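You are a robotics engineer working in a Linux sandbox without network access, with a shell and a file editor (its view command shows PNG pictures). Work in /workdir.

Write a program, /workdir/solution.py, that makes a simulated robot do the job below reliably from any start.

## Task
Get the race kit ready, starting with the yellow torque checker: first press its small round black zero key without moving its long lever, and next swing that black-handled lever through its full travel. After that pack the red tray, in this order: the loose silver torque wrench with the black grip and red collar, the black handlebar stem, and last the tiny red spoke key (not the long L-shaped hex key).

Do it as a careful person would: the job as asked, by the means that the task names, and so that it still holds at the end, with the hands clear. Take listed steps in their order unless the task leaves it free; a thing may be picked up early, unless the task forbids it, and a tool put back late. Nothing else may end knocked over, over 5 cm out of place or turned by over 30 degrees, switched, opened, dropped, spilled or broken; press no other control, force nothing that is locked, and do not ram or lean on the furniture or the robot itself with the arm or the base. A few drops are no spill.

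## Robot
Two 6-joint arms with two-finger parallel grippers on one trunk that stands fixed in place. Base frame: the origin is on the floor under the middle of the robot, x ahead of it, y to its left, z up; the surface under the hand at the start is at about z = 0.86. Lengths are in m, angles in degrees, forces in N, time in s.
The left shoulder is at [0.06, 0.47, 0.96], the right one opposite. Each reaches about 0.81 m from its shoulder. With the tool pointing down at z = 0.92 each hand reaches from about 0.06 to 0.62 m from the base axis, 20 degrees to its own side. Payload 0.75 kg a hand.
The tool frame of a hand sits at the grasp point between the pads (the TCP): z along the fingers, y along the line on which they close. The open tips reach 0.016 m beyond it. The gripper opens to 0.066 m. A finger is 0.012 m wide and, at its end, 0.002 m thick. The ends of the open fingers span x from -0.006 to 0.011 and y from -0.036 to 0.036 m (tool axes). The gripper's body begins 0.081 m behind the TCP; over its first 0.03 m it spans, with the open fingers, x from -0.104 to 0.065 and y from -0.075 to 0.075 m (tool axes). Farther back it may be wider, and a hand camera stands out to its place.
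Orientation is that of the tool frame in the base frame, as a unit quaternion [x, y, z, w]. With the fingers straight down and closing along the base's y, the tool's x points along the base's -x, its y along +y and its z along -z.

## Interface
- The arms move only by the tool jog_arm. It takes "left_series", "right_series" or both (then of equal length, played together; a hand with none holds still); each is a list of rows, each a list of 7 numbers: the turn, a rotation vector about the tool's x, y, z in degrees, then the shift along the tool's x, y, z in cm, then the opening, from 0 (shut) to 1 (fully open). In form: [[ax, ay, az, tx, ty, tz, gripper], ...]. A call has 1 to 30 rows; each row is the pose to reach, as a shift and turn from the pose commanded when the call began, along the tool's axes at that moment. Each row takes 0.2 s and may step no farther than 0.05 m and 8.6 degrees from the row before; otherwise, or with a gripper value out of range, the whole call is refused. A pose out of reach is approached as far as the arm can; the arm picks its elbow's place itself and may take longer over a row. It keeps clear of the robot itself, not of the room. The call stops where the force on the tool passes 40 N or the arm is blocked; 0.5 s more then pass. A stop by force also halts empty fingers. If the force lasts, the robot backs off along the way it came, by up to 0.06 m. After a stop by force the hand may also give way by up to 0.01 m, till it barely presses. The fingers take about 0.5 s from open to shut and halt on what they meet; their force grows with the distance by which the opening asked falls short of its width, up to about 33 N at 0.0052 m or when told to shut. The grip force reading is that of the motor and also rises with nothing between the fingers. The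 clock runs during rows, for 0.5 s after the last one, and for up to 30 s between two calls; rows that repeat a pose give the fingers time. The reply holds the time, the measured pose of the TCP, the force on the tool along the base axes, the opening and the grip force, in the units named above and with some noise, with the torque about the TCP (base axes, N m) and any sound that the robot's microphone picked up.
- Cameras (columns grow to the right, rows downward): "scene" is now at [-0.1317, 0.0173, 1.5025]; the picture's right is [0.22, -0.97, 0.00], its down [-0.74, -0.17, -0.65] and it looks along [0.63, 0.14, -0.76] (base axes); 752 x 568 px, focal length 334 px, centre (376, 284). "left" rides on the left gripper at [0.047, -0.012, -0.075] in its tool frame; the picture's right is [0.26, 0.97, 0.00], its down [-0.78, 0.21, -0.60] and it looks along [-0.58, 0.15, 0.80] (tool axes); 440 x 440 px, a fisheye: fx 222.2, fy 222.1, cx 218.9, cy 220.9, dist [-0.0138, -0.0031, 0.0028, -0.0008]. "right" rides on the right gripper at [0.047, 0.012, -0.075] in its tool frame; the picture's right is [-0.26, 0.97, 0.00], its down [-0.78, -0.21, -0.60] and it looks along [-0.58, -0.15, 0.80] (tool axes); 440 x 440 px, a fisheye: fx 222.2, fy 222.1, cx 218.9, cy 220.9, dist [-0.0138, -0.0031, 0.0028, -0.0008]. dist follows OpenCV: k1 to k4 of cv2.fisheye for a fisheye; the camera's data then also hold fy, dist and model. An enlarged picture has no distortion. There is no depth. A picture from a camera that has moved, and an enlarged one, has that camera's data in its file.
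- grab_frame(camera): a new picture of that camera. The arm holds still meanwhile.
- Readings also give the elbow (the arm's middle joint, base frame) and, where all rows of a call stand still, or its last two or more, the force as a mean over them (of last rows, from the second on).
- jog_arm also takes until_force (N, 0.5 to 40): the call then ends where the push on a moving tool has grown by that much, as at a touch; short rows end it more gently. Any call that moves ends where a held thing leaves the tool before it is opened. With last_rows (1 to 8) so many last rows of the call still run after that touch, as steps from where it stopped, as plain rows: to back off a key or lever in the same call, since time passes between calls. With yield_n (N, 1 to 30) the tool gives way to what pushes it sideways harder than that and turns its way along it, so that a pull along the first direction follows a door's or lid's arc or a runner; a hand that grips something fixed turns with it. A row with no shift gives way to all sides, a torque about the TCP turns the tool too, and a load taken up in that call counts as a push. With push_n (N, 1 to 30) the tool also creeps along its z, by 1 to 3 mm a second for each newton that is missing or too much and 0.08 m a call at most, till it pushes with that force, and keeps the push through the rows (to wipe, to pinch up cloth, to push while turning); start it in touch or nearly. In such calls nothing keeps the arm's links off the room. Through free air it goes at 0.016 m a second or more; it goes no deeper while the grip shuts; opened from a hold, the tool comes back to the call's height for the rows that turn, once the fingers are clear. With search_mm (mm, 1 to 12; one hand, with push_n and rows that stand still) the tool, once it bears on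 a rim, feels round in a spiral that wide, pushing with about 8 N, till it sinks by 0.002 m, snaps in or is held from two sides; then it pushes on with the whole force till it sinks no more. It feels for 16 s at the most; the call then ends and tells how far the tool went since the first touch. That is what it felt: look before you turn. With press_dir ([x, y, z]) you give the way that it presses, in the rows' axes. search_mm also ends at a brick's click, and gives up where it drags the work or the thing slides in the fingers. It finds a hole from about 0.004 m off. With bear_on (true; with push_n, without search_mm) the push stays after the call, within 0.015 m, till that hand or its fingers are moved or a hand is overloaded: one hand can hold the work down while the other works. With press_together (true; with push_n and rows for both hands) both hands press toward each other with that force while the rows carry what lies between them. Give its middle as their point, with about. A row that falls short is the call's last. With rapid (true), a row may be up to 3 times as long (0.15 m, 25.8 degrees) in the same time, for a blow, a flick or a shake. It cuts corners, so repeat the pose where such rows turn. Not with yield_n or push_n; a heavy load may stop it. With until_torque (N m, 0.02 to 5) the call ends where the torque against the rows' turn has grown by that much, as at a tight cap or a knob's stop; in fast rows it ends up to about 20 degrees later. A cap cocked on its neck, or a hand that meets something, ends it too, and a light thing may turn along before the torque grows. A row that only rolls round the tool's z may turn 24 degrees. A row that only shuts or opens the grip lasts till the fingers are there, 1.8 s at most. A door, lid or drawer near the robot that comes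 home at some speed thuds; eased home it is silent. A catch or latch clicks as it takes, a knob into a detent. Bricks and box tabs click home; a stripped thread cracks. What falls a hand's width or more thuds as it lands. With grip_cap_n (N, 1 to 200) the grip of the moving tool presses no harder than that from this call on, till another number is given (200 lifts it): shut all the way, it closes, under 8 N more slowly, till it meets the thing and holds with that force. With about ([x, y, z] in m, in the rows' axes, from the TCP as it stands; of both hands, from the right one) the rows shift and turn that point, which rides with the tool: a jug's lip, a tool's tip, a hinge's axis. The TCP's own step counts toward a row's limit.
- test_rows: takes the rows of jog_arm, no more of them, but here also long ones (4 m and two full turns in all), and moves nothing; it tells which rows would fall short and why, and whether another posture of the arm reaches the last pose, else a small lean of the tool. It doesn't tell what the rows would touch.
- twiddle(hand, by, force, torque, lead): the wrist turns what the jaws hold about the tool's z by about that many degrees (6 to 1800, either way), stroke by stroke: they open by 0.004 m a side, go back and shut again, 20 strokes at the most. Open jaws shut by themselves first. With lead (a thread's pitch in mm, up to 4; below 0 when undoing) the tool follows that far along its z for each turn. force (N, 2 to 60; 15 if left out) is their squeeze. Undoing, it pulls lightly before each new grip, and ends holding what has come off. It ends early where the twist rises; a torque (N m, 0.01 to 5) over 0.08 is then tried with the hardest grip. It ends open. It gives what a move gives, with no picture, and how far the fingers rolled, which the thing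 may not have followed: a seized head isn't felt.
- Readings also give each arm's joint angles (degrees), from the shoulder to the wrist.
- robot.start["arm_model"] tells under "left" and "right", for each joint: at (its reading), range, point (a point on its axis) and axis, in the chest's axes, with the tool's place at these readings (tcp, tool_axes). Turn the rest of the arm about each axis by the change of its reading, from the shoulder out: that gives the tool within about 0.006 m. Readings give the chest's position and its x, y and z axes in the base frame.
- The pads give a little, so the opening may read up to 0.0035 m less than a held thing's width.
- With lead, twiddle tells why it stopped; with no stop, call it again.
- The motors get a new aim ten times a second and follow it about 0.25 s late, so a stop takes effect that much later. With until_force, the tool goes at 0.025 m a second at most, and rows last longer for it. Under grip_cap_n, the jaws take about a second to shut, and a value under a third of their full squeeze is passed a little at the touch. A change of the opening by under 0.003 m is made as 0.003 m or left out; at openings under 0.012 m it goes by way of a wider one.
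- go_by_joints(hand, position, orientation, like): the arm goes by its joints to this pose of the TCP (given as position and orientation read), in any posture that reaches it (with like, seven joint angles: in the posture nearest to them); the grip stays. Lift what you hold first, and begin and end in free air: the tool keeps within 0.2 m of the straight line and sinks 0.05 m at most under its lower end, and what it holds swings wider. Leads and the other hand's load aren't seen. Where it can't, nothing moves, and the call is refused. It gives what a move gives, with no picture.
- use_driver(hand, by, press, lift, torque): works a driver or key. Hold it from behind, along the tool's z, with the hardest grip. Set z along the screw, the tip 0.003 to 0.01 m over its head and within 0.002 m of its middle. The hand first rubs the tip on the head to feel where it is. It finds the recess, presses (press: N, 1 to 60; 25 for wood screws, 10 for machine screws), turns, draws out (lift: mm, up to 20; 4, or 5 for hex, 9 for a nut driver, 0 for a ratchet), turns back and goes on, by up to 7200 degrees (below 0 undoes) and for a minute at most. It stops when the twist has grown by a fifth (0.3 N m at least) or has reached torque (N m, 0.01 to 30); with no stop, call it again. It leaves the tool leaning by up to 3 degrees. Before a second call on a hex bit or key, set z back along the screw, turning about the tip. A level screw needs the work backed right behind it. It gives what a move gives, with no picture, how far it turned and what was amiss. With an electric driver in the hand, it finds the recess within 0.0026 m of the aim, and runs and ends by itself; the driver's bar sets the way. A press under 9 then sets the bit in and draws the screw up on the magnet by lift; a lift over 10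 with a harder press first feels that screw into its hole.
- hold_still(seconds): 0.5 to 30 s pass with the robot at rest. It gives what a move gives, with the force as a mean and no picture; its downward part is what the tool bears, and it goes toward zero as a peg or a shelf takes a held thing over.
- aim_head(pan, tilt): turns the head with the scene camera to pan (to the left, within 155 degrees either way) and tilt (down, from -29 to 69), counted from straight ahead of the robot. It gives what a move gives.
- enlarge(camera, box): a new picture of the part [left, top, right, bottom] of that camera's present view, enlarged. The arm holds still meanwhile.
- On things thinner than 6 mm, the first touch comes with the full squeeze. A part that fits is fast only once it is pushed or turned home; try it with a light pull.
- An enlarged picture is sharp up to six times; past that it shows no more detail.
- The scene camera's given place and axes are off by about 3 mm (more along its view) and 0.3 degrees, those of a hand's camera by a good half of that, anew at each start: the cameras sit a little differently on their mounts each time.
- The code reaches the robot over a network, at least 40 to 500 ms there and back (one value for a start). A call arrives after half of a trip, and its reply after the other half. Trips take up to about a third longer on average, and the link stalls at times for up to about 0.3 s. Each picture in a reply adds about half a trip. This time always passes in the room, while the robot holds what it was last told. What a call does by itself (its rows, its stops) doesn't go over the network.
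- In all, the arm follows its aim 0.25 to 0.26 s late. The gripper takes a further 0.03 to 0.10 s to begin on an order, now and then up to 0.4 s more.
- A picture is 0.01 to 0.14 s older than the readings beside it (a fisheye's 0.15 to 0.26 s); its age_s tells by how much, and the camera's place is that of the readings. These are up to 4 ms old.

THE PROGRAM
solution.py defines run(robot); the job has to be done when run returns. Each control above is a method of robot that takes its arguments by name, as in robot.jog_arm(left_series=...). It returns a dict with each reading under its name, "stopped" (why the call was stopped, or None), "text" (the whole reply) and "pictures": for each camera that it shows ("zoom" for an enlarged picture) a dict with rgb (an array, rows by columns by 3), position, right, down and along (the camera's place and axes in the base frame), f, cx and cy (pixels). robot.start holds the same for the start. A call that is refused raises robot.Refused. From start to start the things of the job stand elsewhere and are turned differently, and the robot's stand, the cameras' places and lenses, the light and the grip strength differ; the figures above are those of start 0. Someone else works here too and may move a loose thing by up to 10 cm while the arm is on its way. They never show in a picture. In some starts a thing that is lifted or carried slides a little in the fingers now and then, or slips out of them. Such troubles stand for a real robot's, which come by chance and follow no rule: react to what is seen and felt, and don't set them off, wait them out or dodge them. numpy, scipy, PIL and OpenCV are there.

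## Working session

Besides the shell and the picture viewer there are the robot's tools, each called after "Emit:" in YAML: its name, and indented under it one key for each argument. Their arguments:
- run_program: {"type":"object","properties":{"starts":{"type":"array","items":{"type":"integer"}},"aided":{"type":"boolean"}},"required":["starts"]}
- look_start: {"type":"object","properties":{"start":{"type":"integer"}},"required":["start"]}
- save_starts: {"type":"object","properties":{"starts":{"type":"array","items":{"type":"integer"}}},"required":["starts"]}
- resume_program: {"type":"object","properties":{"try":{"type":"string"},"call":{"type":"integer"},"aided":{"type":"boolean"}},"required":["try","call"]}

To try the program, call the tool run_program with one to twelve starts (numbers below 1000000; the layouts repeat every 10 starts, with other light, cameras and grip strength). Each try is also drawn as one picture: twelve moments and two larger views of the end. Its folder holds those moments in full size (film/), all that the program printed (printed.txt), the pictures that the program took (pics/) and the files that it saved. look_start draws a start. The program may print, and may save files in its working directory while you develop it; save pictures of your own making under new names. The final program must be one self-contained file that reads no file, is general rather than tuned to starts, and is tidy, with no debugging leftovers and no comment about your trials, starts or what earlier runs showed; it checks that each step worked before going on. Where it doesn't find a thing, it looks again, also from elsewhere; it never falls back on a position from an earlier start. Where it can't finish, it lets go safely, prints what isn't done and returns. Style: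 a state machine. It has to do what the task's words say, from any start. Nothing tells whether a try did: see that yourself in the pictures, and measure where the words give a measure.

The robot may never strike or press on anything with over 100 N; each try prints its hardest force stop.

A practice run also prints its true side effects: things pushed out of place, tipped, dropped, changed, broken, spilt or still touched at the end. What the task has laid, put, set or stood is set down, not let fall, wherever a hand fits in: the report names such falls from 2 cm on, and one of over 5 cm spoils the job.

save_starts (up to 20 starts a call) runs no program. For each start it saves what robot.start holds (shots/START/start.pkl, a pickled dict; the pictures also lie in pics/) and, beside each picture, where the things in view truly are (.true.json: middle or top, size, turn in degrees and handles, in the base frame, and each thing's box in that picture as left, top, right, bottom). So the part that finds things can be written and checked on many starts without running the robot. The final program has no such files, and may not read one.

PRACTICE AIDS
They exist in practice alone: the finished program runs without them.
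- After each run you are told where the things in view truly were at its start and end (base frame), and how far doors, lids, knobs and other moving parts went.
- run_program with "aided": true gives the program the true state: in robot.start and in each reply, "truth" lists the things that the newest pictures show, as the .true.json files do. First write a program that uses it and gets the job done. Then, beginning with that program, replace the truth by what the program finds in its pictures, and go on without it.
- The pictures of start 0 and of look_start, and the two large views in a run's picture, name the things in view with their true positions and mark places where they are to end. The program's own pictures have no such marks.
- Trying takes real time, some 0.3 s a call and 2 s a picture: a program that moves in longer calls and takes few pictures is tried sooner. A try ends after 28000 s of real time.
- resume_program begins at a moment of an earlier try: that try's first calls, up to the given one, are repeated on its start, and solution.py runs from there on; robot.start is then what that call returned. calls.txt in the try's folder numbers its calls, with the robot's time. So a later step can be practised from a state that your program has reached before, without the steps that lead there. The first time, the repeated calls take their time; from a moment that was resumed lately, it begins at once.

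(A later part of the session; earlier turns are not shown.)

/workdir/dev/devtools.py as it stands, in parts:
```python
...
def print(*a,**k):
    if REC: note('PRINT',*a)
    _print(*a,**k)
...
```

```bash
cd /workdir; cut -c1-260 runs/008_start4/log.txt | grep -v "^#[0-9]* t[0-9]* swing_lever" | sed -n 1,400p | grep -n "" | sed -n 40,260p
```

```text
40:#60 fit lever [544.8 -39.6 860.] yaw -28.4 tilt 0.0 q0.84 v0.77 moved [0. 0. 0.] [0. 0. -0.4] 
41:#62 fit lever [544.8 -39.6 860.] yaw -29.7 tilt 0.0 q0.85 v0.75 moved [0. 0. 0.] [0. 0. -0.4] 
42:#74 t140 survey/park/go r n19 pos [218.9 -501.6 1127.] err [-1.1 -1.6 7.] lag [1.7 -1.6 -3.] F [3.9 0.4 -2.4] gap 65.9 spare 213 
43:#77 find checker [545.7 -39.8 860.] yaw 0.0 tilt 0.0 q0.75 v1.00 
44:#77 find red tray [366.1 202.1 860.] yaw 0.0 tilt 0.0 q0.98 v1.00 truth err [6.1 2.1 0.] yaw 0.0 tilt 0
45:#77 find wrench [307.4 -243.6 860.] yaw 90.1 tilt 0.0 q0.81 v1.00 truth err [7.4 -2.6 -3.5] yaw 90.0 tilt 0
46:#77 find stem [546.5 58.9 860.] yaw 0.4 tilt 0.0 q0.88 v1.00 truth err [10.3 -0.1 0.] yaw 0.0 tilt 0
47:#77 find spoke key [409. -101. 860.] yaw 0.0 tilt 0.0 q0.99 v1.00 truth err [9. -1. -1.] yaw 0.0 tilt 2
48:#77 fit stem [547. 58.9 860.] yaw 0.4 tilt 0.0 q0.87 v1.00 moved [0.5 0. 0.] [0. 0. 0.] truth err [10.8 -0.1 0.] yaw 0.0 tilt 0
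49:#77 fit spoke key [409. -101. 860.] yaw 0.0 tilt 0.0 q0.99 v1.00 moved [0. 0. 0.] [0. 0. 0.] truth err [9. -1. -1.] yaw 0.0 tilt 2
50:#77 fit wrench [308. -243.6 860.1] yaw 90.1 tilt 0.0 q0.79 v1.00 moved [0.6 0. 0.] [0. 0. 0.] truth err [8. -2.6 -3.4] yaw 90.0 tilt 0
51:#77 PLAN wrench right relay cost 5.3 tilt0 roll0 open 46 spare 248/217 -> 127/103 room 45 goal [280. -60.] -90 tcp [2. 0. 19.]
52:#78 t147 approach/grip r n4 pos [218. -502.8 1127.9] lag [0.8 -2.8 -2.1] F [3.2 0.8 -1.9] gap 46.0 spare 212 
53:#79 t152 approach/go r n17 pos [308.5 -242.5 960.9] err [0.5 -0.9 6.4] lag [-0.2 -2.8 2.] F [-7.8 -8.1 -1.3] gap 46.0 spare 218 
54:#81 look matched shift [-0.1 -0.2 0.1] [0. 0. -0.]
55:#81 fit wrench [306.1 -241.9 860.1] yaw 91.3 tilt 0.0 q0.60 v0.92 moved [-2. 1.7 0.] [0. 0. 1.2] truth err [6.1 -0.9 -3.4] yaw 90.0 tilt 0
56:#82 t156 grasp/move r n4 pos [306. -240.9 917.6] err [-0.1 -1. 0.6] lag [2.7 1. 5.7] F [1.6 -0.6 7.1] gap 46.0 spare 240 
57:#84 look matched shift [0.2 0. -0.3] [0. -0. -0.]
58:#84 fit wrench [305.7 -239.9 860.1] yaw 90.9 tilt 0.0 q0.71 v0.84 moved [-0.4 2. 0.] [0. 0. -0.4] truth err [5.7 1.1 -3.4] yaw 90.0 tilt 0
59:#85 t160 grasp/move r n2 pos [306.1 -238.1 895.] err [0.3 -0.2 2.] lag [3.1 1.2 6.9] F [1.5 1.1 6.6] gap 46.0 spare 249 
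60:#86 t160 grasp/move r n1 pos [305.6 -238.1 883.8] err [-0.1 -0.2 -0.2] lag [1.8 2.6 6.7] F [1. 1.6 5.7] gap 46.0 spare 252 
61:#87 t162 grasp/settle/move r n1 pos [306. -238.5 880.8] err [0.3 -0.6 1.3] lag [2.2 2. 8.] F [0.4 3.2 12.3] gap 45.6 spare 252 
62:#88 t163 grasp/settle/move r n1 pos [306.1 -238.5 880.9] err [0.4 -0.6 1.4] lag [4. -0.1 9.3] F [0.9 -0.8 16.6] gap 45.6 spare 252 
63:#89 t164 grasp/settle/move r n1 pos [306.4 -238.4 880.9] err [0.7 -0.5 1.4] lag [4.7 -0.6 10.7] F [3.1 -0.8 21.] gap 46.0 spare 253 
64:#90 t165 grasp/grip r n4 pos [304.1 -237.4 880.5] lag [2.4 0.4 10.3] F [-3.1 -3.2 -0.3] gap 13.3 spare 254 STOP stopped in row 1 (right hand): the force on the tool passed its limit at 40 N (the readings are from after the 
65:#91 t167 grasp/move r n7 pos [305.3 -239.1 957.3] err [-0.4 -1.3 2.8] lag [-2.5 -1.7 -12.2] F [0.9 2.1 -13.4] gap 13.3 spare 220 
66:#93 look matched shift [-0. -0. -0.] [-0. -0. -0.]
67:#94 fit wrench [305.6 -242.5 941.] yaw 90.9 tilt 1.2 q0.43 v1.00 moved [0. -1. 3.3] [1.5 0. -0.] truth err [6.7 -0.7 0.5] yaw 91.0 tilt 0
68:#96 t179 carry/go r n32 pos [280.6 -64.7 953.] err [0.6 -0.7 -0.6] lag [1.1 -2.7 -3.2] F [-8.9 -15.9 -7.6] gap 13.3 spare 111 
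69:#98 look matched shift [-0.5 -0.1 -0.2] [-0. 0. 0.]
70:#99 fit wrench [280.1 -60.7 935.1] yaw -89.5 tilt 1.1 q0.73 v1.00 moved [-0. 0.1 -1.] [-0.1 -0. 0.] truth err [6.1 -1.5 -0.4] yaw -89.0 tilt 0
71:#100 t183 set_down/move r n3 pos [280.4 -67.2 921.9] err [0.4 -3. 2.3] lag [0.9 -0.6 2.8] F [0.8 2.4 2.] gap 13.3 spare 126 
72:#101 t185 set_down/move r n3 pos [278.1 -64.2 894.1] err [-1.9 -0.1 -0.5] lag [1.8 -1.6 2.3] F [1.7 1.8 2.6] gap 13.3 spare 134 
73:#102 t186 set_down/move r n1 pos [280.9 -64.8 881.8] err [0.9 -0.7 -1.8] lag [0.2 -0.7 0.5] F [0.1 2.4 2.1] gap 13.3 spare 136 
74:#103 t187 set_down/move r n1 pos [281.1 -64.3 881.4] err [0.2 0.5 3.6] lag [0.5 -0.2 4.1] F [2.5 5. 9.9] gap 13.3 spare 136 
75:#104 t189 set_down/grip r n4 pos [281.3 -62.8 881.4] lag [0.7 1.3 4.1] F [4.8 8.6 10.5] gap 33.1 spare 136 
76:#105 t191 set_down r n8 pos [282.1 -64.3 963.1] err [0.7 -0.7 1.7] lag [-1.2 -1.2 -15.3] F [-1.1 0.1 -8.1] gap 34.3 spare 109 
77:#106 t197 survey/park/go r n22 pos [219.9 -501.2 1125.4] err [-0.1 -1.2 5.4] lag [2.4 -1.2 -5.3] F [2.7 0.4 -6.5] gap 34.3 spare 214 
78:#109 find checker [545.7 -39.8 860.] yaw 0.0 tilt 0.0 q0.75 v1.00 
79:#109 find red tray [366.1 202.1 860.] yaw 0.0 tilt 0.0 q0.98 v1.00 truth err [6.1 2.1 0.] yaw 0.0 tilt 0
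80:#109 find wrench [282.4 -59.5 860.] yaw -89.9 tilt 0.0 q0.83 v1.00 truth err [7.4 -0.5 -3.5] yaw -90.0 tilt 0
81:#109 find stem [547. 58.9 860.] yaw 0.4 tilt 0.0 q0.88 v1.00 truth err [10.8 -0.1 0.] yaw 0.0 tilt 0
82:#109 find spoke key [409. -101. 860.] yaw 0.0 tilt 0.0 q0.99 v1.00 truth err [9. -1. -1.] yaw 0.0 tilt 2
83:#109 fit stem [546.5 58.9 860.] yaw 0.4 tilt 0.0 q0.88 v1.00 moved [-0.5 0. 0.] [0. 0. 0.] truth err [10.3 -0.1 0.] yaw 0.0 tilt 0
84:#109 fit spoke key [409. -101. 860.] yaw 0.0 tilt 0.0 q0.99 v1.00 moved [0. 0. 0.] [0. 0. 0.] truth err [9. -1. -1.] yaw 0.0 tilt 2
85:#109 fit wrench [281.3 -59.1 860.9] yaw -89.9 tilt 0.0 q0.84 v1.00 moved [-1.1 0.4 0.] [0. 0. 0.] truth err [6.3 -0.1 -2.6] yaw -90.0 tilt 0
86:#109 PLAN wrench left tray cost 1.9 tilt12 roll0 open 46 spare 58/36 -> 244/213 room 45 goal [366. 258.] 3 tcp [-0. 0. 23.]
87:#110 t204 approach/grip l n4 pos [216.6 500.3 1128.6] lag [-0.4 0.3 -0.2] F [0.7 -2.4 0.6] gap 46.0 spare 208 
88:#111 t210 approach/go l n22 pos [281.6 -39.1 955.] err [0.4 3.8 -4.] lag [1.5 5.7 -5.3] F [-10.1 22.5 -6.4] gap 46.0 spare 48 
89:#113 look matched shift [-3.6 -4.1 -0.4] [-0.3 -0.2 -0.1]
90:#113 fit wrench [281. -60.2 860.9] yaw -90.1 tilt 0.0 q0.77 v0.92 moved [-0.4 -1.1 0.] [0. 0. -0.3] truth err [6. -1.2 -2.6] yaw -90.0 tilt 0
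91:#114 t213 grasp/move l n3 pos [281.1 -52. 922.1] err [0.1 -0. 0.6] lag [-0.4 0.7 -0.4] F [0.7 -3.3 5.7] gap 46.0 spare 53 
92:#116 look matched shift [0.7 -0.8 0.1] [-0.1 0.1 0.]
93:#116 fit wrench [279.6 -63.7 860.9] yaw -91.7 tilt 0.0 q0.66 v0.85 moved [-1.4 -3.5 0.] [0. 0. -1.6] truth err [4.6 -4.7 -2.6] yaw -90.0 tilt 0
94:#117 t217 grasp/move l n3 pos [278.2 -60.9 898.6] err [-1.4 -0.3 1.1] lag [0.4 4.5 -5.3] F [-6.1 15.6 0.3] gap 46.0 spare 53 
95:#118 t218 grasp/move l n1 pos [281.4 -61.3 888.5] err [1.8 1.2 0.] lag [0.1 1.5 -1.1] F [1.6 -4.2 6.5] gap 46.0 spare 53 
96:#119 t219 grasp/settle/move l n1 pos [279.2 -63.2 882.5] err [-0.3 0.2 -1.5] lag [2. 5.8 -6.7] F [-6.5 17.5 0.9] gap 46.0 spare 53 
97:#120 t220 grasp/settle/move l n1 pos [280.8 -66. 887.9] err [1.2 -2.5 3.9] lag [0.7 3. -7.8] F [-6.5 13.9 -0.6] gap 46.0 spare 51 
98:#121 t221 grasp/settle/move l n1 pos [278.2 -62.1 881.3] err [-1.4 1.3 -2.7] lag [-0.4 1.5 -9.5] F [5.1 -13. 3.1] gap 46.0 spare 54 
99:#122 t223 grasp/grip l n4 pos [278.5 -61.7 879.9] lag [-0. 1.9 -10.9] F [4.6 -11.8 3.3] gap 15.2 spare 54 
100:#123 t225 grasp/move l n7 pos [279.3 -60.8 938.2] err [-0.3 2.7 -20.8] lag [1.8 4.1 -39.9] F [1.4 0.2 -14.2] gap 15.2 spare 33 
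101:#125 look matched shift [-0.4 -0.4 -0.4] [-0. 0. -0.]
102:#126 fit wrench [278.8 -58. 922.] yaw -91.7 tilt 2.2 q0.61 v1.00 moved [0.2 4.6 2.2] [-0.5 0. 0.] truth err [6. -0.4 -1.5] yaw -92.0 tilt 2
103:#127 t233 carry/go l n17 pos [366.8 257.7 955.2] err [-2.1 -0.6 -0.8] lag [-1.4 -2.8 -12.7] F [13.6 -12.1 -1.8] gap 15.2 spare 205 
104:#129 look matched shift [2.6 -0.2 1.9] [0. -0.1 0.4]
105:#130 fit wrench [377.4 259.5 939.1] yaw 3.3 tilt 2.3 q0.38 v1.00 moved [10.7 0.7 -1.] [0.2 -3.1 -0.1] truth err [13. 4.1 -2.4] yaw 4.0 tilt 3
106:#131 t238 set_down/move l n4 pos [359.6 259.9 924.9] err [0.5 2.1 2.7] lag [-0.1 0.1 1.5] F [1.5 -2.2 3.] gap 15.2 spare 228 
107:#132 t239 set_down/move l n3 pos [357.7 257.9 897.1] err [-1.4 0.1 -0.1] lag [0.4 1.8 1.3] F [1.3 -1.8 3.8] gap 15.2 spare 239 
108:#133 t240 set_down/move l n1 pos [359.8 259. 885.8] err [0.7 1.2 -0.4] lag [-0.1 1. 1.] F [-0.4 -1. 4.5] gap 15.2 spare 240 
109:#134 t241 set_down/move l n1 pos [360. 258.7 882.3] err [0.2 -0.3 0.5] lag [0.1 0.6 1.5] F [1.6 -1.2 8.3] gap 15.2 spare 241 
110:#135 t242 set_down/move l n1 pos [361.2 257.6 882.1] err [1.2 -1.1 3.8] lag [1.3 -0.5 5.2] F [1.7 -3.4 16.1] gap 15.2 spare 241 
111:#136 t244 set_down/grip l n4 pos [361.1 258. 879.1] lag [1.3 -0.1 2.3] F [-0.1 0.4 7.9] gap 34.3 spare 241 
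112:#137 t247 set_down l n7 pos [358.8 259.1 961.6] err [0.6 1.2 2.7] lag [-0.1 3. -13.] F [0.5 -0.2 -8.9] gap 34.3 spare 207 
113:#138 t251 survey/park/go l n13 pos [220.8 500.4 1126.3] err [0.8 0.4 6.3] lag [2.7 0.2 -6.] F [2.7 -1.5 -9.1] gap 34.3 spare 208 
114:#141 find checker [545.7 -39.8 860.] yaw 0.0 tilt 0.0 q0.75 v1.00 
115:#141 find red tray [367.8 201.3 860.] yaw 0.0 tilt 0.0 q0.90 v1.00 truth err [6.8 2.3 0.] yaw 0.0 tilt 0
116:#141 find wrench [199. 248.2 860.] yaw -176.1 tilt 0.0 q0.56 v0.50 truth err [-159. -7.8 -7.5] yaw 4.0 tilt 0
117:#141 find stem [546.5 58.6 860.] yaw 0.8 tilt 0.0 q0.86 v1.00 truth err [10.3 -0.4 0.] yaw 0.0 tilt 0
118:#141 find spoke key [409. -101. 860.] yaw 0.0 tilt 0.0 q0.99 v1.00 truth err [9. -1. -1.] yaw 0.0 tilt 2
119:#141 fit stem [546.2 58.6 860.] yaw 0.4 tilt 0.0 q0.86 v1.00 moved [-0.3 -0. 0.] [0. 0. -0.4] truth err [9.9 -0.4 0.] yaw 0.0 tilt 0
120:#141 fit spoke key [409. -101. 860.] yaw 0.0 tilt 0.0 q0.99 v1.00 moved [0. 0. 0.] [0. 0. 0.] truth err [9. -1. -1.] yaw 0.0 tilt 2
121:#141 fit wrench [198. 247.3 862.] yaw -175.8 tilt 0.0 q0.56 v0.51 moved [-1. -0.9 0.] [0. 0. 0.2] truth err [-160. -8.7 -5.5] yaw 4.0 tilt 0
122:#141 PLAN stem left tray cost 9.7 tilt21 roll20 open 49 spare 12/17 -> 96/73 room 10 goal [416. 233.] -150 tcp [15. 3. 28.]
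123:#142 t257 approach/grip l n4 pos [219.3 500.6 1128.8] lag [1.2 0.4 -3.5] F [4.7 -1.5 -0.8] gap 49.1 spare 207 
124:#144 t266 approach/go l n31 pos [550.9 88.7 958.6] err [1.3 -0.1 -4.4] lag [1.7 2. -4.9] F [-23.6 17.6 -5.8] gap 49.1 spare 12 
125:#146 look NO MATCH shift [0. 0. 0.] [0. 0. 0.]
126:#146 fit stem [549.5 69.9 860.] yaw 2.6 tilt 0.0 q0.64 v0.98 moved [3.3 11.3 0.] [0. 0. 2.2] truth err [13.2 10.9 0.] yaw 0.0 tilt 0
127:#146 PLAN stem left tray cost 7.5 tilt20 roll12 open 58 spare 21/17 -> 109/86 room 5 goal [416. 233.] -150 tcp [14. 1. 26.]
128:#147 t271 approach/grip l n4 pos [551.3 87.5 955.6] lag [2.2 0.8 -7.9] F [12. -8.2 6.4] gap 58.1 spare 11 
129:#148 t273 approach/go l n4 pos [540.4 87.5 956.7] err [-0.4 0.7 -4.5] lag [0.1 2.9 -5.6] F [-23.1 19.2 -7.3] gap 58.1 spare 25 
130:#150 look matched shift [-1.2 -5.6 2.1] [-0.2 0.2 -0.1]
131:#150 fit stem [548.1 63. 860.] yaw -0.8 tilt 0.0 q0.71 v1.00 moved [-1.4 -6.9 0.] [0. 0. -3.4] truth err [11.8 4. 0.] yaw 0.0 tilt 0
132:#151 t278 grasp/move l n4 pos [550.3 74.8 922.8] err [-0.5 3.2 -1.] lag [-2. 1.8 -6.4] F [-23.2 17.6 -3.3] gap 58.1 spare 23 
133:#153 look matched shift [0.2 -0.4 1.1] [-0. -0. -0.]
134:#153 fit stem [545.9 62.7 860.] yaw -2.5 tilt 0.0 q0.67 v1.00 moved [-2.2 -0.2 0.] [0. 0. -1.7] truth err [9.6 3.8 0.] yaw 0.0 tilt 0
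135:#154 t281 grasp/move l n3 pos [555.8 66.2 901.5] err [-0.1 0. 1.8] lag [0. 0.2 -0.9] F [-1.9 1.3 4.3] gap 58.1 spare 24 
136:#155 t282 grasp/move l n1 pos [557.6 63.4 890.5] err [-1. -0.9 -0.3] lag [-2.7 0.7 -5.7] F [-23.5 18.1 -1.5] gap 58.1 spare 22 
137:#156 t283 grasp/settle/move l n1 pos [561.4 63.1 886.8] err [1.4 -0.4 0.6] lag [-1.3 0.3 -5.] F [-25.7 20. -2.9] gap 58.1 spare 21 
138:#157 t284 grasp/settle/move l n1 pos [560.7 64.1 886.4] err [0.7 0.7 0.1] lag [2.4 2. -8.8] F [-9.7 7.7 -1.6] gap 58.1 spare 20 
139:#158 t286 grasp/grip l n4 pos [560.6 63.9 886.8] lag [2.3 1.8 -8.4] F [22.5 -18. 8.8] gap 32.0 spare 20 
140:#159 t288 grasp/move l n7 pos [537.5 63.2 944.] err [-0.6 0.7 -17.2] lag [0.6 2.6 -37.4] F [0.2 1.1 -9.4] gap 31.6 spare 15 
141:#161 look matched shift [-0. -0. 0.] [-0. 0. -0.1]
142:#162 fit stem [520.4 63.4 920.5] yaw -1.9 tilt 3.2 q0.66 v1.00 moved [-1.4 0.4 1.8] [-0.2 -4.3 0.8] truth err [6.2 0.9 -1.6] yaw -2.0 tilt 8
143:#164 t301 carry/go l n37 pos [400.9 225.1 960.] err [0.2 1.5 -2.9] lag [0.9 -0.5 -16.] F [19.6 -14. 1.3] gap 31.6 spare 92 
144:#166 look NO MATCH shift [0. 0. 0.] [0. 0. 0.]
145:#167 fit stem [417.7 236.5 937.7] yaw -149.8 tilt 2.9 q0.77 v1.00 moved [2.5 1. 1.5] [-0.9 1.7 0.5] truth err [5.8 2. -0.4] yaw -150.0 tilt 11
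146:#168 t305 set_down/move l n3 pos [396.1 223.2 925.4] err [-1.4 0.8 -0.2] lag [0.5 2.7 -15.6] F [16.7 -11.5 -0.5] gap 31.6 spare 114 
147:#169 t307 set_down/move l n3 pos [399. 220.4 905.7] err [1.4 -2. 5.1] lag [2.8 0.1 2.6] F [3.6 -2.8 7.4] gap 31.6 spare 118 
148:#170 t308 set_down/move l n2 pos [397.9 222.1 897.] err [0.4 -0.3 7.4] lag [1.6 -2.4 9.9] F [2.5 -3.4 18.3] gap 31.6 spare 123 
149:#171 t309 set_down/move l n1 pos [398. 222.1 896.9] err [0.1 -0. 3.9] lag [1.7 -2.4 13.9] F [5.5 -5.2 22.8] gap 31.6 spare 123 
150:#172 t310 set_down/move l n1 pos [398.3 222.2 896.3] err [0.3 0.1 3.4] lag [2. -2.4 17.3] F [5.6 -4.6 26.5] gap 31.6 spare 123 
151:#173 t311 set_down/move l n1 pos [398.2 222.3 893.4] err [-0.1 0.1 1.1] lag [1.9 -2.4 18.4] F [4.9 -3. 29.2] gap 31.6 spare 125 
152:#174 t312 set_down/move l n1 pos [398.6 222.3 892.3] err [0.5 -0. 2.9] lag [2.4 -2.4 21.3] F [1.6 -1.5 30.1] gap 31.6 spare 126 
153:#175 t314 set_down/move l n1 pos [399.1 222.3 890.9] err [0.4 -0. 2.6] lag [2.9 -2.5 23.9] F [-1.4 1.3 32.2] gap 31.6 spare 126 
154:#176 t315 set_down/grip l n4 pos [399.2 222.9 879.5] lag [3.3 -1.9 12.5] F [5.5 -4.6 21.9] gap 46.4 spare 127 
155:#177 t318 set_down l n7 pos [403.6 222.2 955.9] err [-0.3 0.9 -3.] lag [-0.4 2.7 -19.2] F [-0.9 1.5 -8.5] gap 47.6 spare 98 
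156:#178 t322 survey/park/go l n15 pos [220.5 500.8 1127.6] err [0.5 0.8 7.6] lag [2.9 0.9 -3.3] F [6.3 -1.1 -1.3] gap 47.6 spare 206 
157:#181 find checker [545.7 -39.8 860.] yaw 0.0 tilt 0.0 q0.80 v1.00 
158:#181 find red tray [369.3 200.2 860.] yaw 0.0 tilt 0.0 q0.80 v1.00 truth err [7.3 2.2 0.] yaw 0.0 tilt 0
159:#181 find wrench [201.1 247.7 860.] yaw -176.1 tilt 0.0 q0.56 v0.51 truth err [-158.9 -7.3 -7.5] yaw 4.0 tilt 0
160:#181 find stem [449.2 246.2 860.] yaw -152.7 tilt 0.0 q0.77 v0.88 truth err [37.3 15.7 -19.] yaw -151.0 tilt 16
161:#181 find spoke key [409. -101. 860.] yaw 0.0 tilt 0.0 q0.99 v1.00 truth err [9. -1. -1.] yaw 0.0 tilt 2
162:#181 fit stem [443.7 243.7 864.] yaw -152.7 tilt 0.0 q0.74 v0.91 moved [-5.5 -2.5 0.] [0. 0. 0.] truth err [31.8 13.2 -15.] yaw -151.0 tilt 16
163:#181 fit spoke key [409. -101. 860.] yaw 0.0 tilt 0.0 q0.99 v1.00 moved [0. 0. 0.] [0. 0. 0.] truth err [9. -1. -1.] yaw 0.0 tilt 2
164:#181 fit wrench [199.5 245.9 862.] yaw -175.6 tilt 0.0 q0.55 v0.51 moved [-1.6 -1.8 0.] [0. 0. 0.5] truth err [-160.5 -9.1 -5.5] yaw 4.0 tilt 0
165:#181 PLAN spoke key right relay cost 3.6 tilt8 roll0 open 60 spare 103/80 -> 84/62 room 13 goal [280. 15.] 90 tcp [0. 0. 21.]
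166:#182 t329 approach/grip r n4 pos [218. -501.4 1129.] lag [0.5 -1.4 -1.7] F [0.3 1.2 -0.5] gap 60.5 spare 213 
167:#183 t334 approach/go r n18 pos [398.2 -102.1 959.3] err [-0.7 -1.1 3.7] lag [-0.5 -3.3 1.7] F [-11. -14.7 -3.2] gap 60.5 spare 87 
168:#185 look matched shift [0.3 0. -0.1] [-0. 0. -0.]
169:#185 fit spoke key [408.5 -101. 860.] yaw 0.0 tilt 0.0 q0.98 v1.00 moved [-0.5 0. 0.] [0. 0. 0.] truth err [8.5 -1. -1.] yaw 0.0 tilt 2
170:#186 t338 grasp/move r n4 pos [403.3 -100.9 919.] err [-0.3 0.1 1.] lag [-0.2 3. 6.4] F [1.5 2.6 5.6] gap 60.5 spare 100 
171:#188 look matched shift [0.2 -0. -0.1] [-0. -0. -0.]
172:#188 fit spoke key [408.2 -101.5 860.] yaw 0.0 tilt 0.0 q0.97 v1.00 moved [-0.3 -0.5 0.] [0. 0. 0.] truth err [8.2 -1.5 -1.] yaw 0.0 tilt 2
173:#189 t342 grasp/move r n2 pos [407.5 -101.5 895.6] err [0.8 0. 1.5] lag [0.4 2.3 6.3] F [2.5 3.4 5.5] gap 60.5 spare 104 
174:#190 t343 grasp/move r n1 pos [407.8 -101.2 885.1] err [-0.2 0.3 -0.] lag [0.4 2.7 6.3] F [2.1 2.1 5.9] gap 60.5 spare 106 
175:#191 t344 grasp/settle/move r n1 pos [408.5 -102.5 880.8] err [-0.1 -1. 0.2] lag [0.3 1.8 6.4] F [2.1 3.1 8.3] gap 60.1 spare 109 
176:#192 t346 grasp/grip r n4 pos [408.8 -102.6 880.7] lag [0.6 1.7 6.3] F [5.1 7.4 12.3] gap 26.9 spare 108 
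177:#193 t348 grasp/move r n7 pos [409.2 -101.6 955.6] err [0.6 -0.1 -0.] lag [0.9 -2.2 -17.8] F [0.5 -0.7 -8.] gap 26.9 spare 83 
178:#195 look matched shift [0.1 0. -0.1] [-0. 0. -0.]
179:#196 fit spoke key [406.4 -101.7 936.6] yaw -0.3 tilt 2.6 q0.82 v1.00 moved [-2.3 0. 0.7] [0. 2.3 -0.] truth err [5.6 -1.6 -0.4] yaw 0.0 tilt 2
180:#197 t356 carry/go r n17 pos [280.5 16.2 960.5] err [0.5 -0.9 2.5] lag [1.4 -2.9 0.8] F [-3.6 -7.6 0.8] gap 26.9 spare 68 
181:#199 look matched shift [-0.2 0.1 0.3] [0. 0. -0.]
182:#200 fit spoke key [280.2 15.4 944.5] yaw -92.3 tilt 91.4 q0.37 v1.00 moved [-0. 1.2 3.7] [92.3 -0. 0.1] truth err [6.2 -6.6 -1.7] yaw 90.0 tilt 1
183:#201 t363 carry/go r n19 pos [303.6 -54.2 949.2] err [61.6 35.5 12.8] lag [62. 37.2 10.] F [-6.7 -19.8 -1.5] gap 26.9 spare 10 STOP ['right hand out of reach, approached as far as the arm can'] 
184:#202 t364 carry/go r n8 pos [301.7 -58.6 941.] err [59.7 31.2 4.7] lag [60.1 32.8 1.8] F [3.9 15.7 2.5] gap 26.9 spare 12 STOP ['right hand out of reach, approached as far as the arm can'] 
185:#203 t365 carry/go r n8 pos [300.5 -62.1 937.1] err [58.5 27.6 0.8] lag [58.9 29.2 -2.1] F [6.5 18.8 1.6] gap 26.9 spare 14 STOP ['right hand out of reach, approached as far as the arm can'] 
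186:PRINT carry: the right arm does not get through
187:#204 t367 recover/grip r n4 pos [299.6 -62.4 935.9] lag [-0.9 -0.3 -1.3] F [-2.4 -8.7 -3.9] gap 49.9 spare 14 
188:#205 t368 recover/move r n6 pos [299.5 -62.2 937.5] err [15.7 -43.6 -36.2] lag [25. -10.2 -53.3] F [-5. -17.3 -3.8] gap 49.9 spare 14 STOP ['right hand out of reach, approached as far as the arm can'] 
189:#206 t374 survey/park/go r n22 pos [218.8 -504.5 1127.8] err [-1.2 -4.5 7.8] lag [2.3 -4.6 -0.8] F [8.7 -0.5 5.9] gap 49.9 spare 212 
190:#209 find checker [545.7 -39.8 860.] yaw 0.0 tilt 0.0 q0.81 v1.00 
191:#209 find red tray [368.5 200. 860.] yaw 0.0 tilt 0.0 q0.80 v1.00 truth err [6.5 2. 0.] yaw 0.0 tilt 0
192:#209 find wrench [200.8 247.7 860.] yaw -176.1 tilt 0.0 q0.56 v0.51 truth err [-159.2 -7.3 -7.5] yaw 4.0 tilt 0
193:#209 find stem [449.2 246.2 860.] yaw -152.7 tilt 0.0 q0.76 v0.88 truth err [37.3 15.7 -19.] yaw -151.0 tilt 16
194:#209 find spoke key [309.6 -93. 860.] yaw 9.5 tilt 0.0 q0.97 v1.00 truth err [6.6 -0. -1.] yaw 109.0 tilt 1
195:#209 fit stem [441. 242. 864.] yaw -152.7 tilt 0.0 q0.71 v0.93 moved [-8.2 -4.2 0.] [0. 0. 0.] truth err [29.1 11.5 -15.] yaw -151.0 tilt 16
196:#209 fit spoke key [308.9 -92.7 861.5] yaw 9.5 tilt 0.0 q0.97 v1.00 moved [-0.6 0.4 0.] [0. 0. 0.] truth err [5.9 0.3 0.5] yaw 109.0 tilt 1
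197:#209 fit wrench [199.5 246. 862.] yaw -175.6 tilt 0.0 q0.55 v0.51 moved [-1.3 -1.7 0.] [0. 0. 0.5] truth err [-160.5 -9. -5.5] yaw 4.0 tilt 0
198:#209 PLAN spoke key left tray cost 1.3 tilt20 roll0 open 60 spare 50/31 -> 251/220 room 45 goal [304. 152.] 45 tcp [-1. 3. 23.]
199:#210 t380 approach/grip l n4 pos [218. 501.5 1129.9] lag [0.3 1.5 -1.1] F [6.5 4.3 7.6] gap 59.7 spare 206 
200:#211 t386 approach/go l n23 pos [295.4 -60.8 954.5] err [-1. 4.3 -5.] lag [0.1 6.2 -6.2] F [-8. 19.6 -2.4] gap 59.7 spare 57 
201:#213 look matched shift [0.7 0.1 0.2] [0.1 0.1 0.]
202:#213 fit spoke key [306.9 -92.7 861.5] yaw 9.5 tilt 0.0 q0.98 v1.00 moved [-2. 0. 0.] [0. 0. 0.] truth err [3.9 0.3 0.5] yaw 109.0 tilt 1
203:#214 t390 grasp/move l n4 pos [300.2 -76.4 920.3] err [0.2 1.1 -1.8] lag [1.7 3.2 -3.] F [-1.3 7.6 2.4] gap 59.7 spare 57 
204:#216 look matched shift [0.8 0.2 0.2] [0.1 0.1 0.1]
205:#216 fit spoke key [306.3 -93. 861.5] yaw 9.5 tilt 0.0 q0.95 v1.00 moved [-0.6 -0.4 0.] [0. 0. 0.] truth err [3.3 -0. 0.5] yaw 109.0 tilt 1
206:#217 t394 grasp/move l n2 pos [303.5 -85.7 897.9] err [0.5 0.1 -0.2] lag [1.1 5.4 -8.] F [-9.9 21.3 -1.1] gap 59.7 spare 56 
207:#218 t395 grasp/move l n1 pos [304. -89. 888.7] err [-0.4 -0.2 -0.4] lag [0.8 5.1 -8.3] F [-8.4 22.4 -1.6] gap 59.7 spare 54 
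208:#219 t396 grasp/settle/move l n1 pos [304.6 -90.8 885.] err [-0.5 -0.5 0.4] lag [-2.2 3.5 -7.9] F [-9. 21.9 -0.1] gap 59.7 spare 53 
209:#220 t398 grasp/grip l n4 pos [305.9 -91.9 885.8] lag [-0.9 2.4 -7.] F [-7.5 15.9 0.3] gap 26.9 spare 51 
210:#221 t400 grasp/move l n7 pos [304.7 -88.6 947.7] err [-0.3 1.7 -11.8] lag [1.2 3.2 -31.9] F [-1.3 4.7 -8.] gap 26.9 spare 33 
211:#223 look matched shift [0.1 0. -0.] [0. 0. -0.]
212:#224 fit spoke key [304.9 -89.6 928.4] yaw 9.5 tilt 1.7 q0.32 v1.00 moved [0.1 -0.2 2.7] [0. 0. 0.] truth err [3.9 1.2 1.4] yaw 116.0 tilt 1
213:#225 t407 carry/go l n10 pos [302. 153.9 961.1] err [-1.4 1.3 0.5] lag [-1.5 -1.1 -11.7] F [7.7 -13.2 0.8] gap 26.9 spare 218 
214:#227 look NO MATCH shift [0. 0. 0.] [0. 0. 0.]
215:#228 fit spoke key [277.9 168.8 938.7] yaw 51.3 tilt 55.4 q0.50 v1.00 moved [-24.6 14.3 -0.3] [27.2 47. 0.8] truth err [-18.8 12.2 -0.9] yaw 152.0 tilt 1
216:#229 t413 set_down/move l n14 pos [306.7 153.7 945.] err [4.3 0.5 5.8] lag [4. 1.2 5.3] F [4.3 -2. 10.8] gap 26.9 spare 368 
217:#230 t414 set_down/move l n3 pos [301.8 153.2 912.2] err [-0.6 0. -2.] lag [3.6 0.7 3.1] F [5.2 -3.2 9.] gap 26.9 spare 373 
218:#231 t416 set_down/move l n1 pos [303.8 152.5 912.7] err [1.4 -0.7 9.5] lag [1.7 2.2 9.6] F [-3.6 11.3 23.9] gap 26.9 spare 372 
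219:#232 t417 set_down/move l n1 pos [304.8 151.8 912.8] err [1.1 -0.7 4.2] lag [2.7 1.5 13.8] F [-3. 11.6 27.4] gap 26.9 spare 371 
220:#233 t418 set_down/move l n1 pos [305.8 151.5 912.6] err [1. -0.3 3.8] lag [3.6 1.2 17.5] F [-2.5 13.5 33.6] gap 26.9 spare 371 
221:#234 t419 set_down/move l n1 pos [307.2 150.5 911.8] err [1.4 -1.1 3.1] lag [5. 0.1 20.7] F [-1.9 13.2 36.9] gap 26.9 spare 370 
222:#235 t420 set_down/move l n1 pos [308.5 150.5 911.7] err [1.3 0. 4.] lag [6.3 0.1 24.7] F [0. 1.7 0.2] gap 26.9 spare 369 STOP stopped in row 1 (left hand): the force on the tool passed its limit at 40 N (the readings are from after the 
223:#236 t421 set_down/move l n1 pos [309.2 151.1 911.4] err [0.7 0.5 3.7] lag [-0. 0.6 8.7] F [0.1 7.6 16.3] gap 26.9 spare 369 
224:#237 t424 set_down/grip l n4 pos [309.5 151.2 911.4] lag [0.3 0.7 8.7] F [0.9 -3.1 1.2] gap 51.9 spare 369 
225:#238 t426 set_down l n7 pos [291.3 160.2 982.3] err [-1.1 -0.5 6.8] lag [-0.7 1.3 -8.8] F [0.8 0.3 -12.5] gap 51.9 spare 375 
226:#240 t436 survey/park/go l n35 pos [219.3 502.4 1129.1] err [-0.7 2.4 9.1] lag [2.5 2.7 0.3] F [8.5 2.9 5.9] gap 51.9 spare 206 
227:#243 find checker [545.7 -39.8 860.] yaw 0.0 tilt 0.0 q0.81 v1.00 
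228:#243 find red tray [350.8 198.7 860.] yaw -2.2 tilt 0.0 q0.79 v1.00 truth err [5.8 1.7 0.] yaw -2.0 tilt 0
229:#243 find wrench [368.6 257.6 860.] yaw 1.3 tilt 0.0 q0.47 v0.96 truth err [22.6 3.6 -7.5] yaw 2.0 tilt 0
230:#243 find stem [435.3 243.8 860.] yaw -154.6 tilt 0.0 q0.79 v0.87 truth err [39.4 16.4 -19.] yaw -154.0 tilt 16
231:#243 find spoke key [549. 379.5 860.] yaw 9.0 tilt 0.0 q0.53 v1.00 truth err [223. 241.5 -5.] yaw 143.0 tilt 0
232:#243 fit stem [425.5 239.6 863.9] yaw -153.9 tilt 0.0 q0.73 v0.93 moved [-9.7 -4.2 0.] [0. 0. 0.7] truth err [29.6 12.2 -15.1] yaw -154.0 tilt 16
233:#243 fit spoke key [549. 378.5 860.] yaw 9.0 tilt 0.0 q0.53 v1.00 moved [0. -1. 0.] [0. 0. 0.] truth err [223. 240.5 -5.] yaw 143.0 tilt 0
234:cpu 52
```

View /workdir/runs/008_start4/film.png

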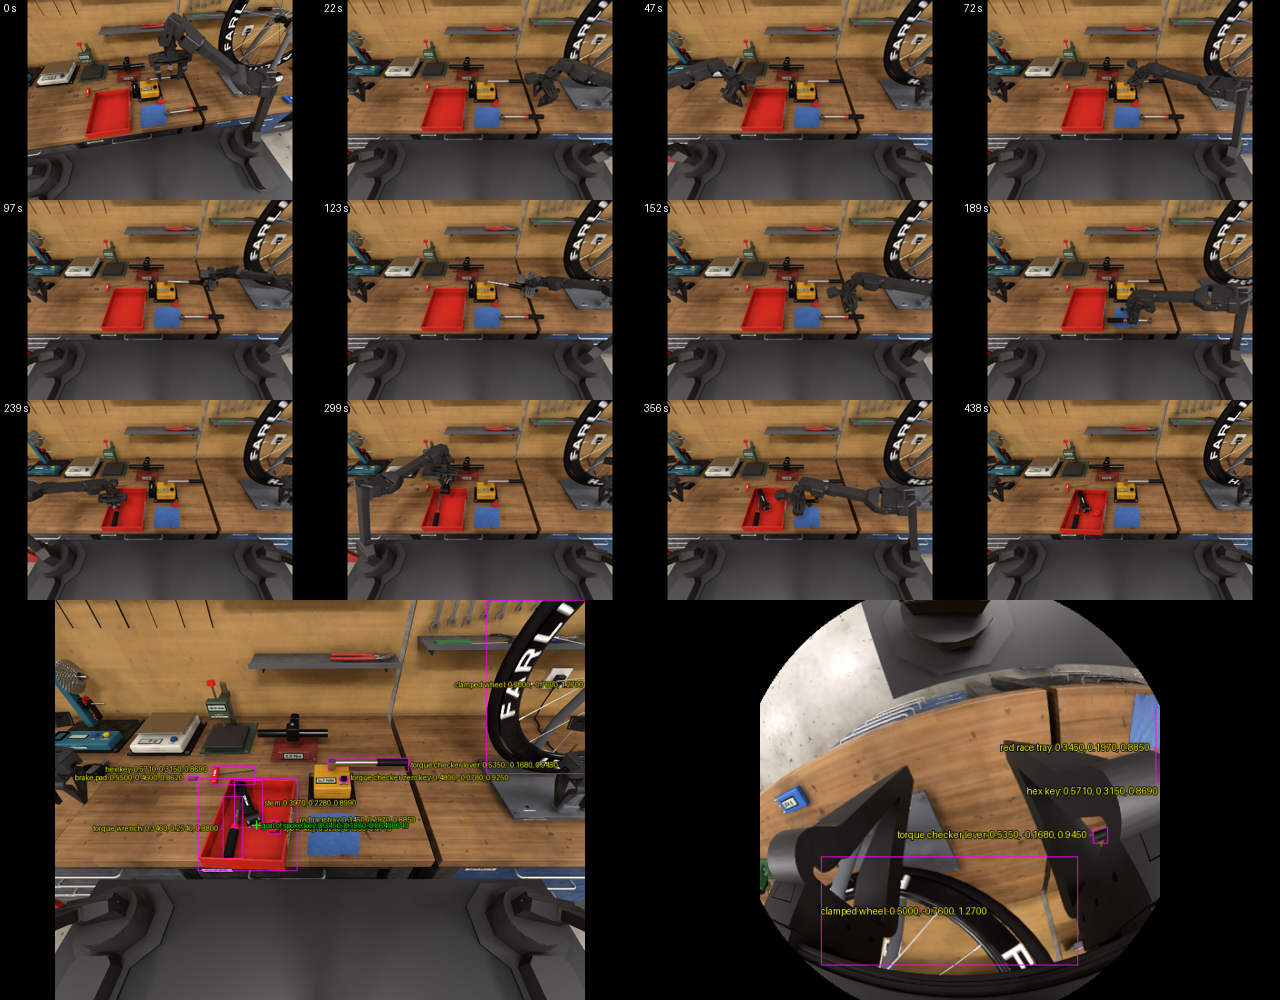

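```bash
cd /workdir; ls runs/008_start4/pics | grep png | tr '\n' ' '; cat dev/mont.py; cat dev/lib.py; python3 - <<'E'
import cv2,numpy as np
d='runs/008_start4/pics/'
import glob
def L(n):
    f=glob.glob(d+'%03d_*.png'%n)[0]; return cv2.imread(f)
fs=sorted(glob.glob(d+'*.png'))
print([(f[-14:],cv2.imread(f).shape[:2]) for f in fs])
E
```

```text
000_left.png 000_right.png 000_scene.png 002_scene.png 006_zoom.png 007_zoom.png 008_zoom.png 012_right.png 016_right.png 020_right.png 025_left.png 029_left.png 033_left.png 040_right.png 056_right.png 074_zoom.png 076_zoom.png 079_zoom.png 095_zoom.png 096_zoom.png 097_zoom.png 102_right.png 105_right.png 115_right.png 116_zoom.png 122_right.png 123_zoom.png 132_zoom.png 133_zoom.png 134_zoom.png 139_left.png 143_left.png 153_left.png 154_zoom.png 157_left.png 158_zoom.png 168_zoom.png 169_zoom.png 171_zoom.png 177_left.png 181_left.png 184_left.png 193_left.png 194_zoom.png 199_left.png 200_zoom.png 213_zoom.png 214_zoom.png 215_zoom.png 220_right.png 223_right.png 230_right.png 231_zoom.png 235_right.png 236_zoom.png 243_zoom.png 244_zoom.png 245_zoom.png 250_left.png 253_left.png 261_left.png 262_zoom.png 265_left.png 266_zoom.png 280_zoom.png 281_zoom.png 282_zoom.png import sys
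from PIL import Image
out,cols=sys.argv[1],int(sys.argv[2]); sc=float(sys.argv[3])
ims=[Image.open(f).convert('RGB') for f in sys.argv[4:]]
ims=[i.resize((int(i.width*sc),int(i.height*sc)),Image.LANCZOS) for i in ims]
w=max(i.width for i in ims);h=max(i.height for i in ims)
W=Image.new('RGB',(w*cols,h*((len(ims)+cols-1)//cols)))
for k,i in enumerate(ims): W.paste(i,((k%cols)*w,(k//cols)*h))
W.save(out)
import sys,json,glob,os; sys.path.insert(0,'/workdir'); os.chdir('/workdir')
from solution import *
def pic(f):
    d=json.load(open(f[:-4]+'.json')); d['rgb']=cv2.imread(f)[...,::-1].copy(); return Camera(d)
def ray(c,uv):
    from scipy.optimize import least_squares
    f=lambda a: c.project(c.eye+c.pose[:3,:3]@np.r_[np.sin(np.hypot(*a))*a/(np.hypot(*a)+1e-12),np.cos(np.hypot(*a))])-uv
    a=least_squares(f,(np.array(uv)-c.centre)/c.focal*.8+1e-4).x
    return c.pose[:3,:3]@np.r_[np.sin(np.hypot(*a))*a/np.hypot(*a),np.cos(np.hypot(*a))]
def tri(*obs):
    A=0;b=0
    for c,uv in obs:
        d=ray(c,uv); P=np.eye(3)-np.outer(d,d); A=A+P; b=b+P@c.eye
    return np.linalg.solve(A,b)
def tr(s):
    T={}
    for c in('scene','left','right'):
        for t in json.load(open(f'shots/{s%10}/pics/000_{c}.true.json'))['things']: T[t['name']]=t
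    return T
[('s/000_left.png', (440, 440)), ('/000_right.png', (440, 440)), ('/000_scene.png', (568, 752)), ('/002_scene.png', (568, 752)), ('s/006_zoom.png', (568, 752)), ('s/007_zoom.png', (568, 752)), ('s/008_zoom.png', (568, 752)), ('/012_right.png', (440, 440)), ('/016_right.png', (440, 440)), ('/020_right.png', (440, 440)), ('s/025_left.png', (440, 440)), ('s/029_left.png', (440, 440)), ('s/033_left.png', (440, 440)), ('/040_right.png', (440, 440)), ('/056_right.png', (440, 440)), ('s/074_zoom.png', (568, 752)), ('s/076_zoom.png', (568, 752)), ('s/079_zoom.png', (568, 752)), ('s/095_zoom.png', (568, 752)), ('s/096_zoom.png', (568, 752)), ('s/097_zoom.png', (568, 752)), ('/102_right.png', (440, 440)), ('/105_right.png', (440, 440)), ('/115_right.png', (440, 440)), ('s/116_zoom.png', (568, 752)), ('/122_right.png', (440, 440)), ('s/123_zoom.png', (568, 752)), ('s/132_zoom.png', (568, 752)), ('s/133_zoom.png', (568, 752)), ('s/134_zoom.png', (568, 752)), ('s/139_left.png', (440, 440)), ('s/143_left.png', (440, 440)), ('s/153_left.png', (440, 440)), ('s/154_zoom.png', (568, 752)), ('s/157_left.png', (440, 440)), ('s/158_zoom.png', (568, 752)), ('s/168_zoom.png', (568, 752)), ('s/169_zoom.png', (568, 752)), ('s/171_zoom.png', (568, 752)), ('s/177_left.png', (440, 440)), ('s/181_left.png', (440, 440)), ('s/184_left.png', (440, 440)), ('s/193_left.png', (440, 440)), ('s/194_zoom.png', (568, 752)), ('s/199_left.png', (440, 440)), ('s/200_zoom.png', (568, 752)), ('s/213_zoom.png', (568, 752)), ('s/214_zoom.png', (568, 752)), ('s/215_zoom.png', (568, 752)), ('/220_right.png', (440, 440)), ('/223_right.png', (440, 440)), ('/230_right.png', (440, 440)), ('s/231_zoom.png', (568, 752)), ('/235_right.png', (440, 440)), ('s/236_zoom.png', (568, 752)), ('s/243_zoom.png', (568, 752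)), ('s/244_zoom.png', (568, 752)), ('s/245_zoom.png', (568, 752)), ('s/250_left.png', (440, 440)), ('s/253_left.png', (440, 440)), ('s/261_left.png', (440, 440)), ('s/262_zoom.png', (568, 752)), ('s/265_left.png', (440, 440)), ('s/266_zoom.png', (568, 752)), ('s/280_zoom.png', (568, 752)), ('s/281_zoom.png', (568, 752)), ('s/282_zoom.png', (568, 752))]
```

```bash
cd /workdir; d=runs/008_start4/pics; python3 dev/mont.py /tmp/a.png 3 1.0 $d/220_right.png $d/223_right.png $d/230_right.png $d/235_right.png $d/261_left.png $d/265_left.png; python3 dev/mont.py /tmp/b.png 2 0.85 $d/171_zoom.png $d/169_zoom.png $d/231_zoom.png $d/266_zoom.png; head -30 runs/008_start4/calls.txt | cut -c1-150
```

```text
1 1.3 s aim_head
2 1.7 s grab_frame
3 5.7 s jog_arm
4 7.6 s jog_arm
5 8.0 s enlarge
6 8.5 s enlarge
7 9.0 s enlarge
8 14.6 s jog_arm
9 15.9 s hold_still
10 16.3 s grab_frame
11 22.2 s jog_arm
12 23.6 s hold_still
13 24.0 s grab_frame
14 28.5 s jog_arm
15 29.9 s hold_still
16 30.3 s grab_frame
17 35.6 s jog_arm
18 38.7 s jog_arm
19 40.1 s hold_still
20 40.4 s grab_frame
21 46.6 s jog_arm
22 47.9 s hold_still
23 48.3 s grab_frame
24 52.8 s jog_arm
25 54.1 s hold_still
26 54.5 s grab_frame
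27 59.8 s jog_arm
28 61.9 s jog_arm
29 67.1 s jog_arm
30 68.5 s hold_still
```

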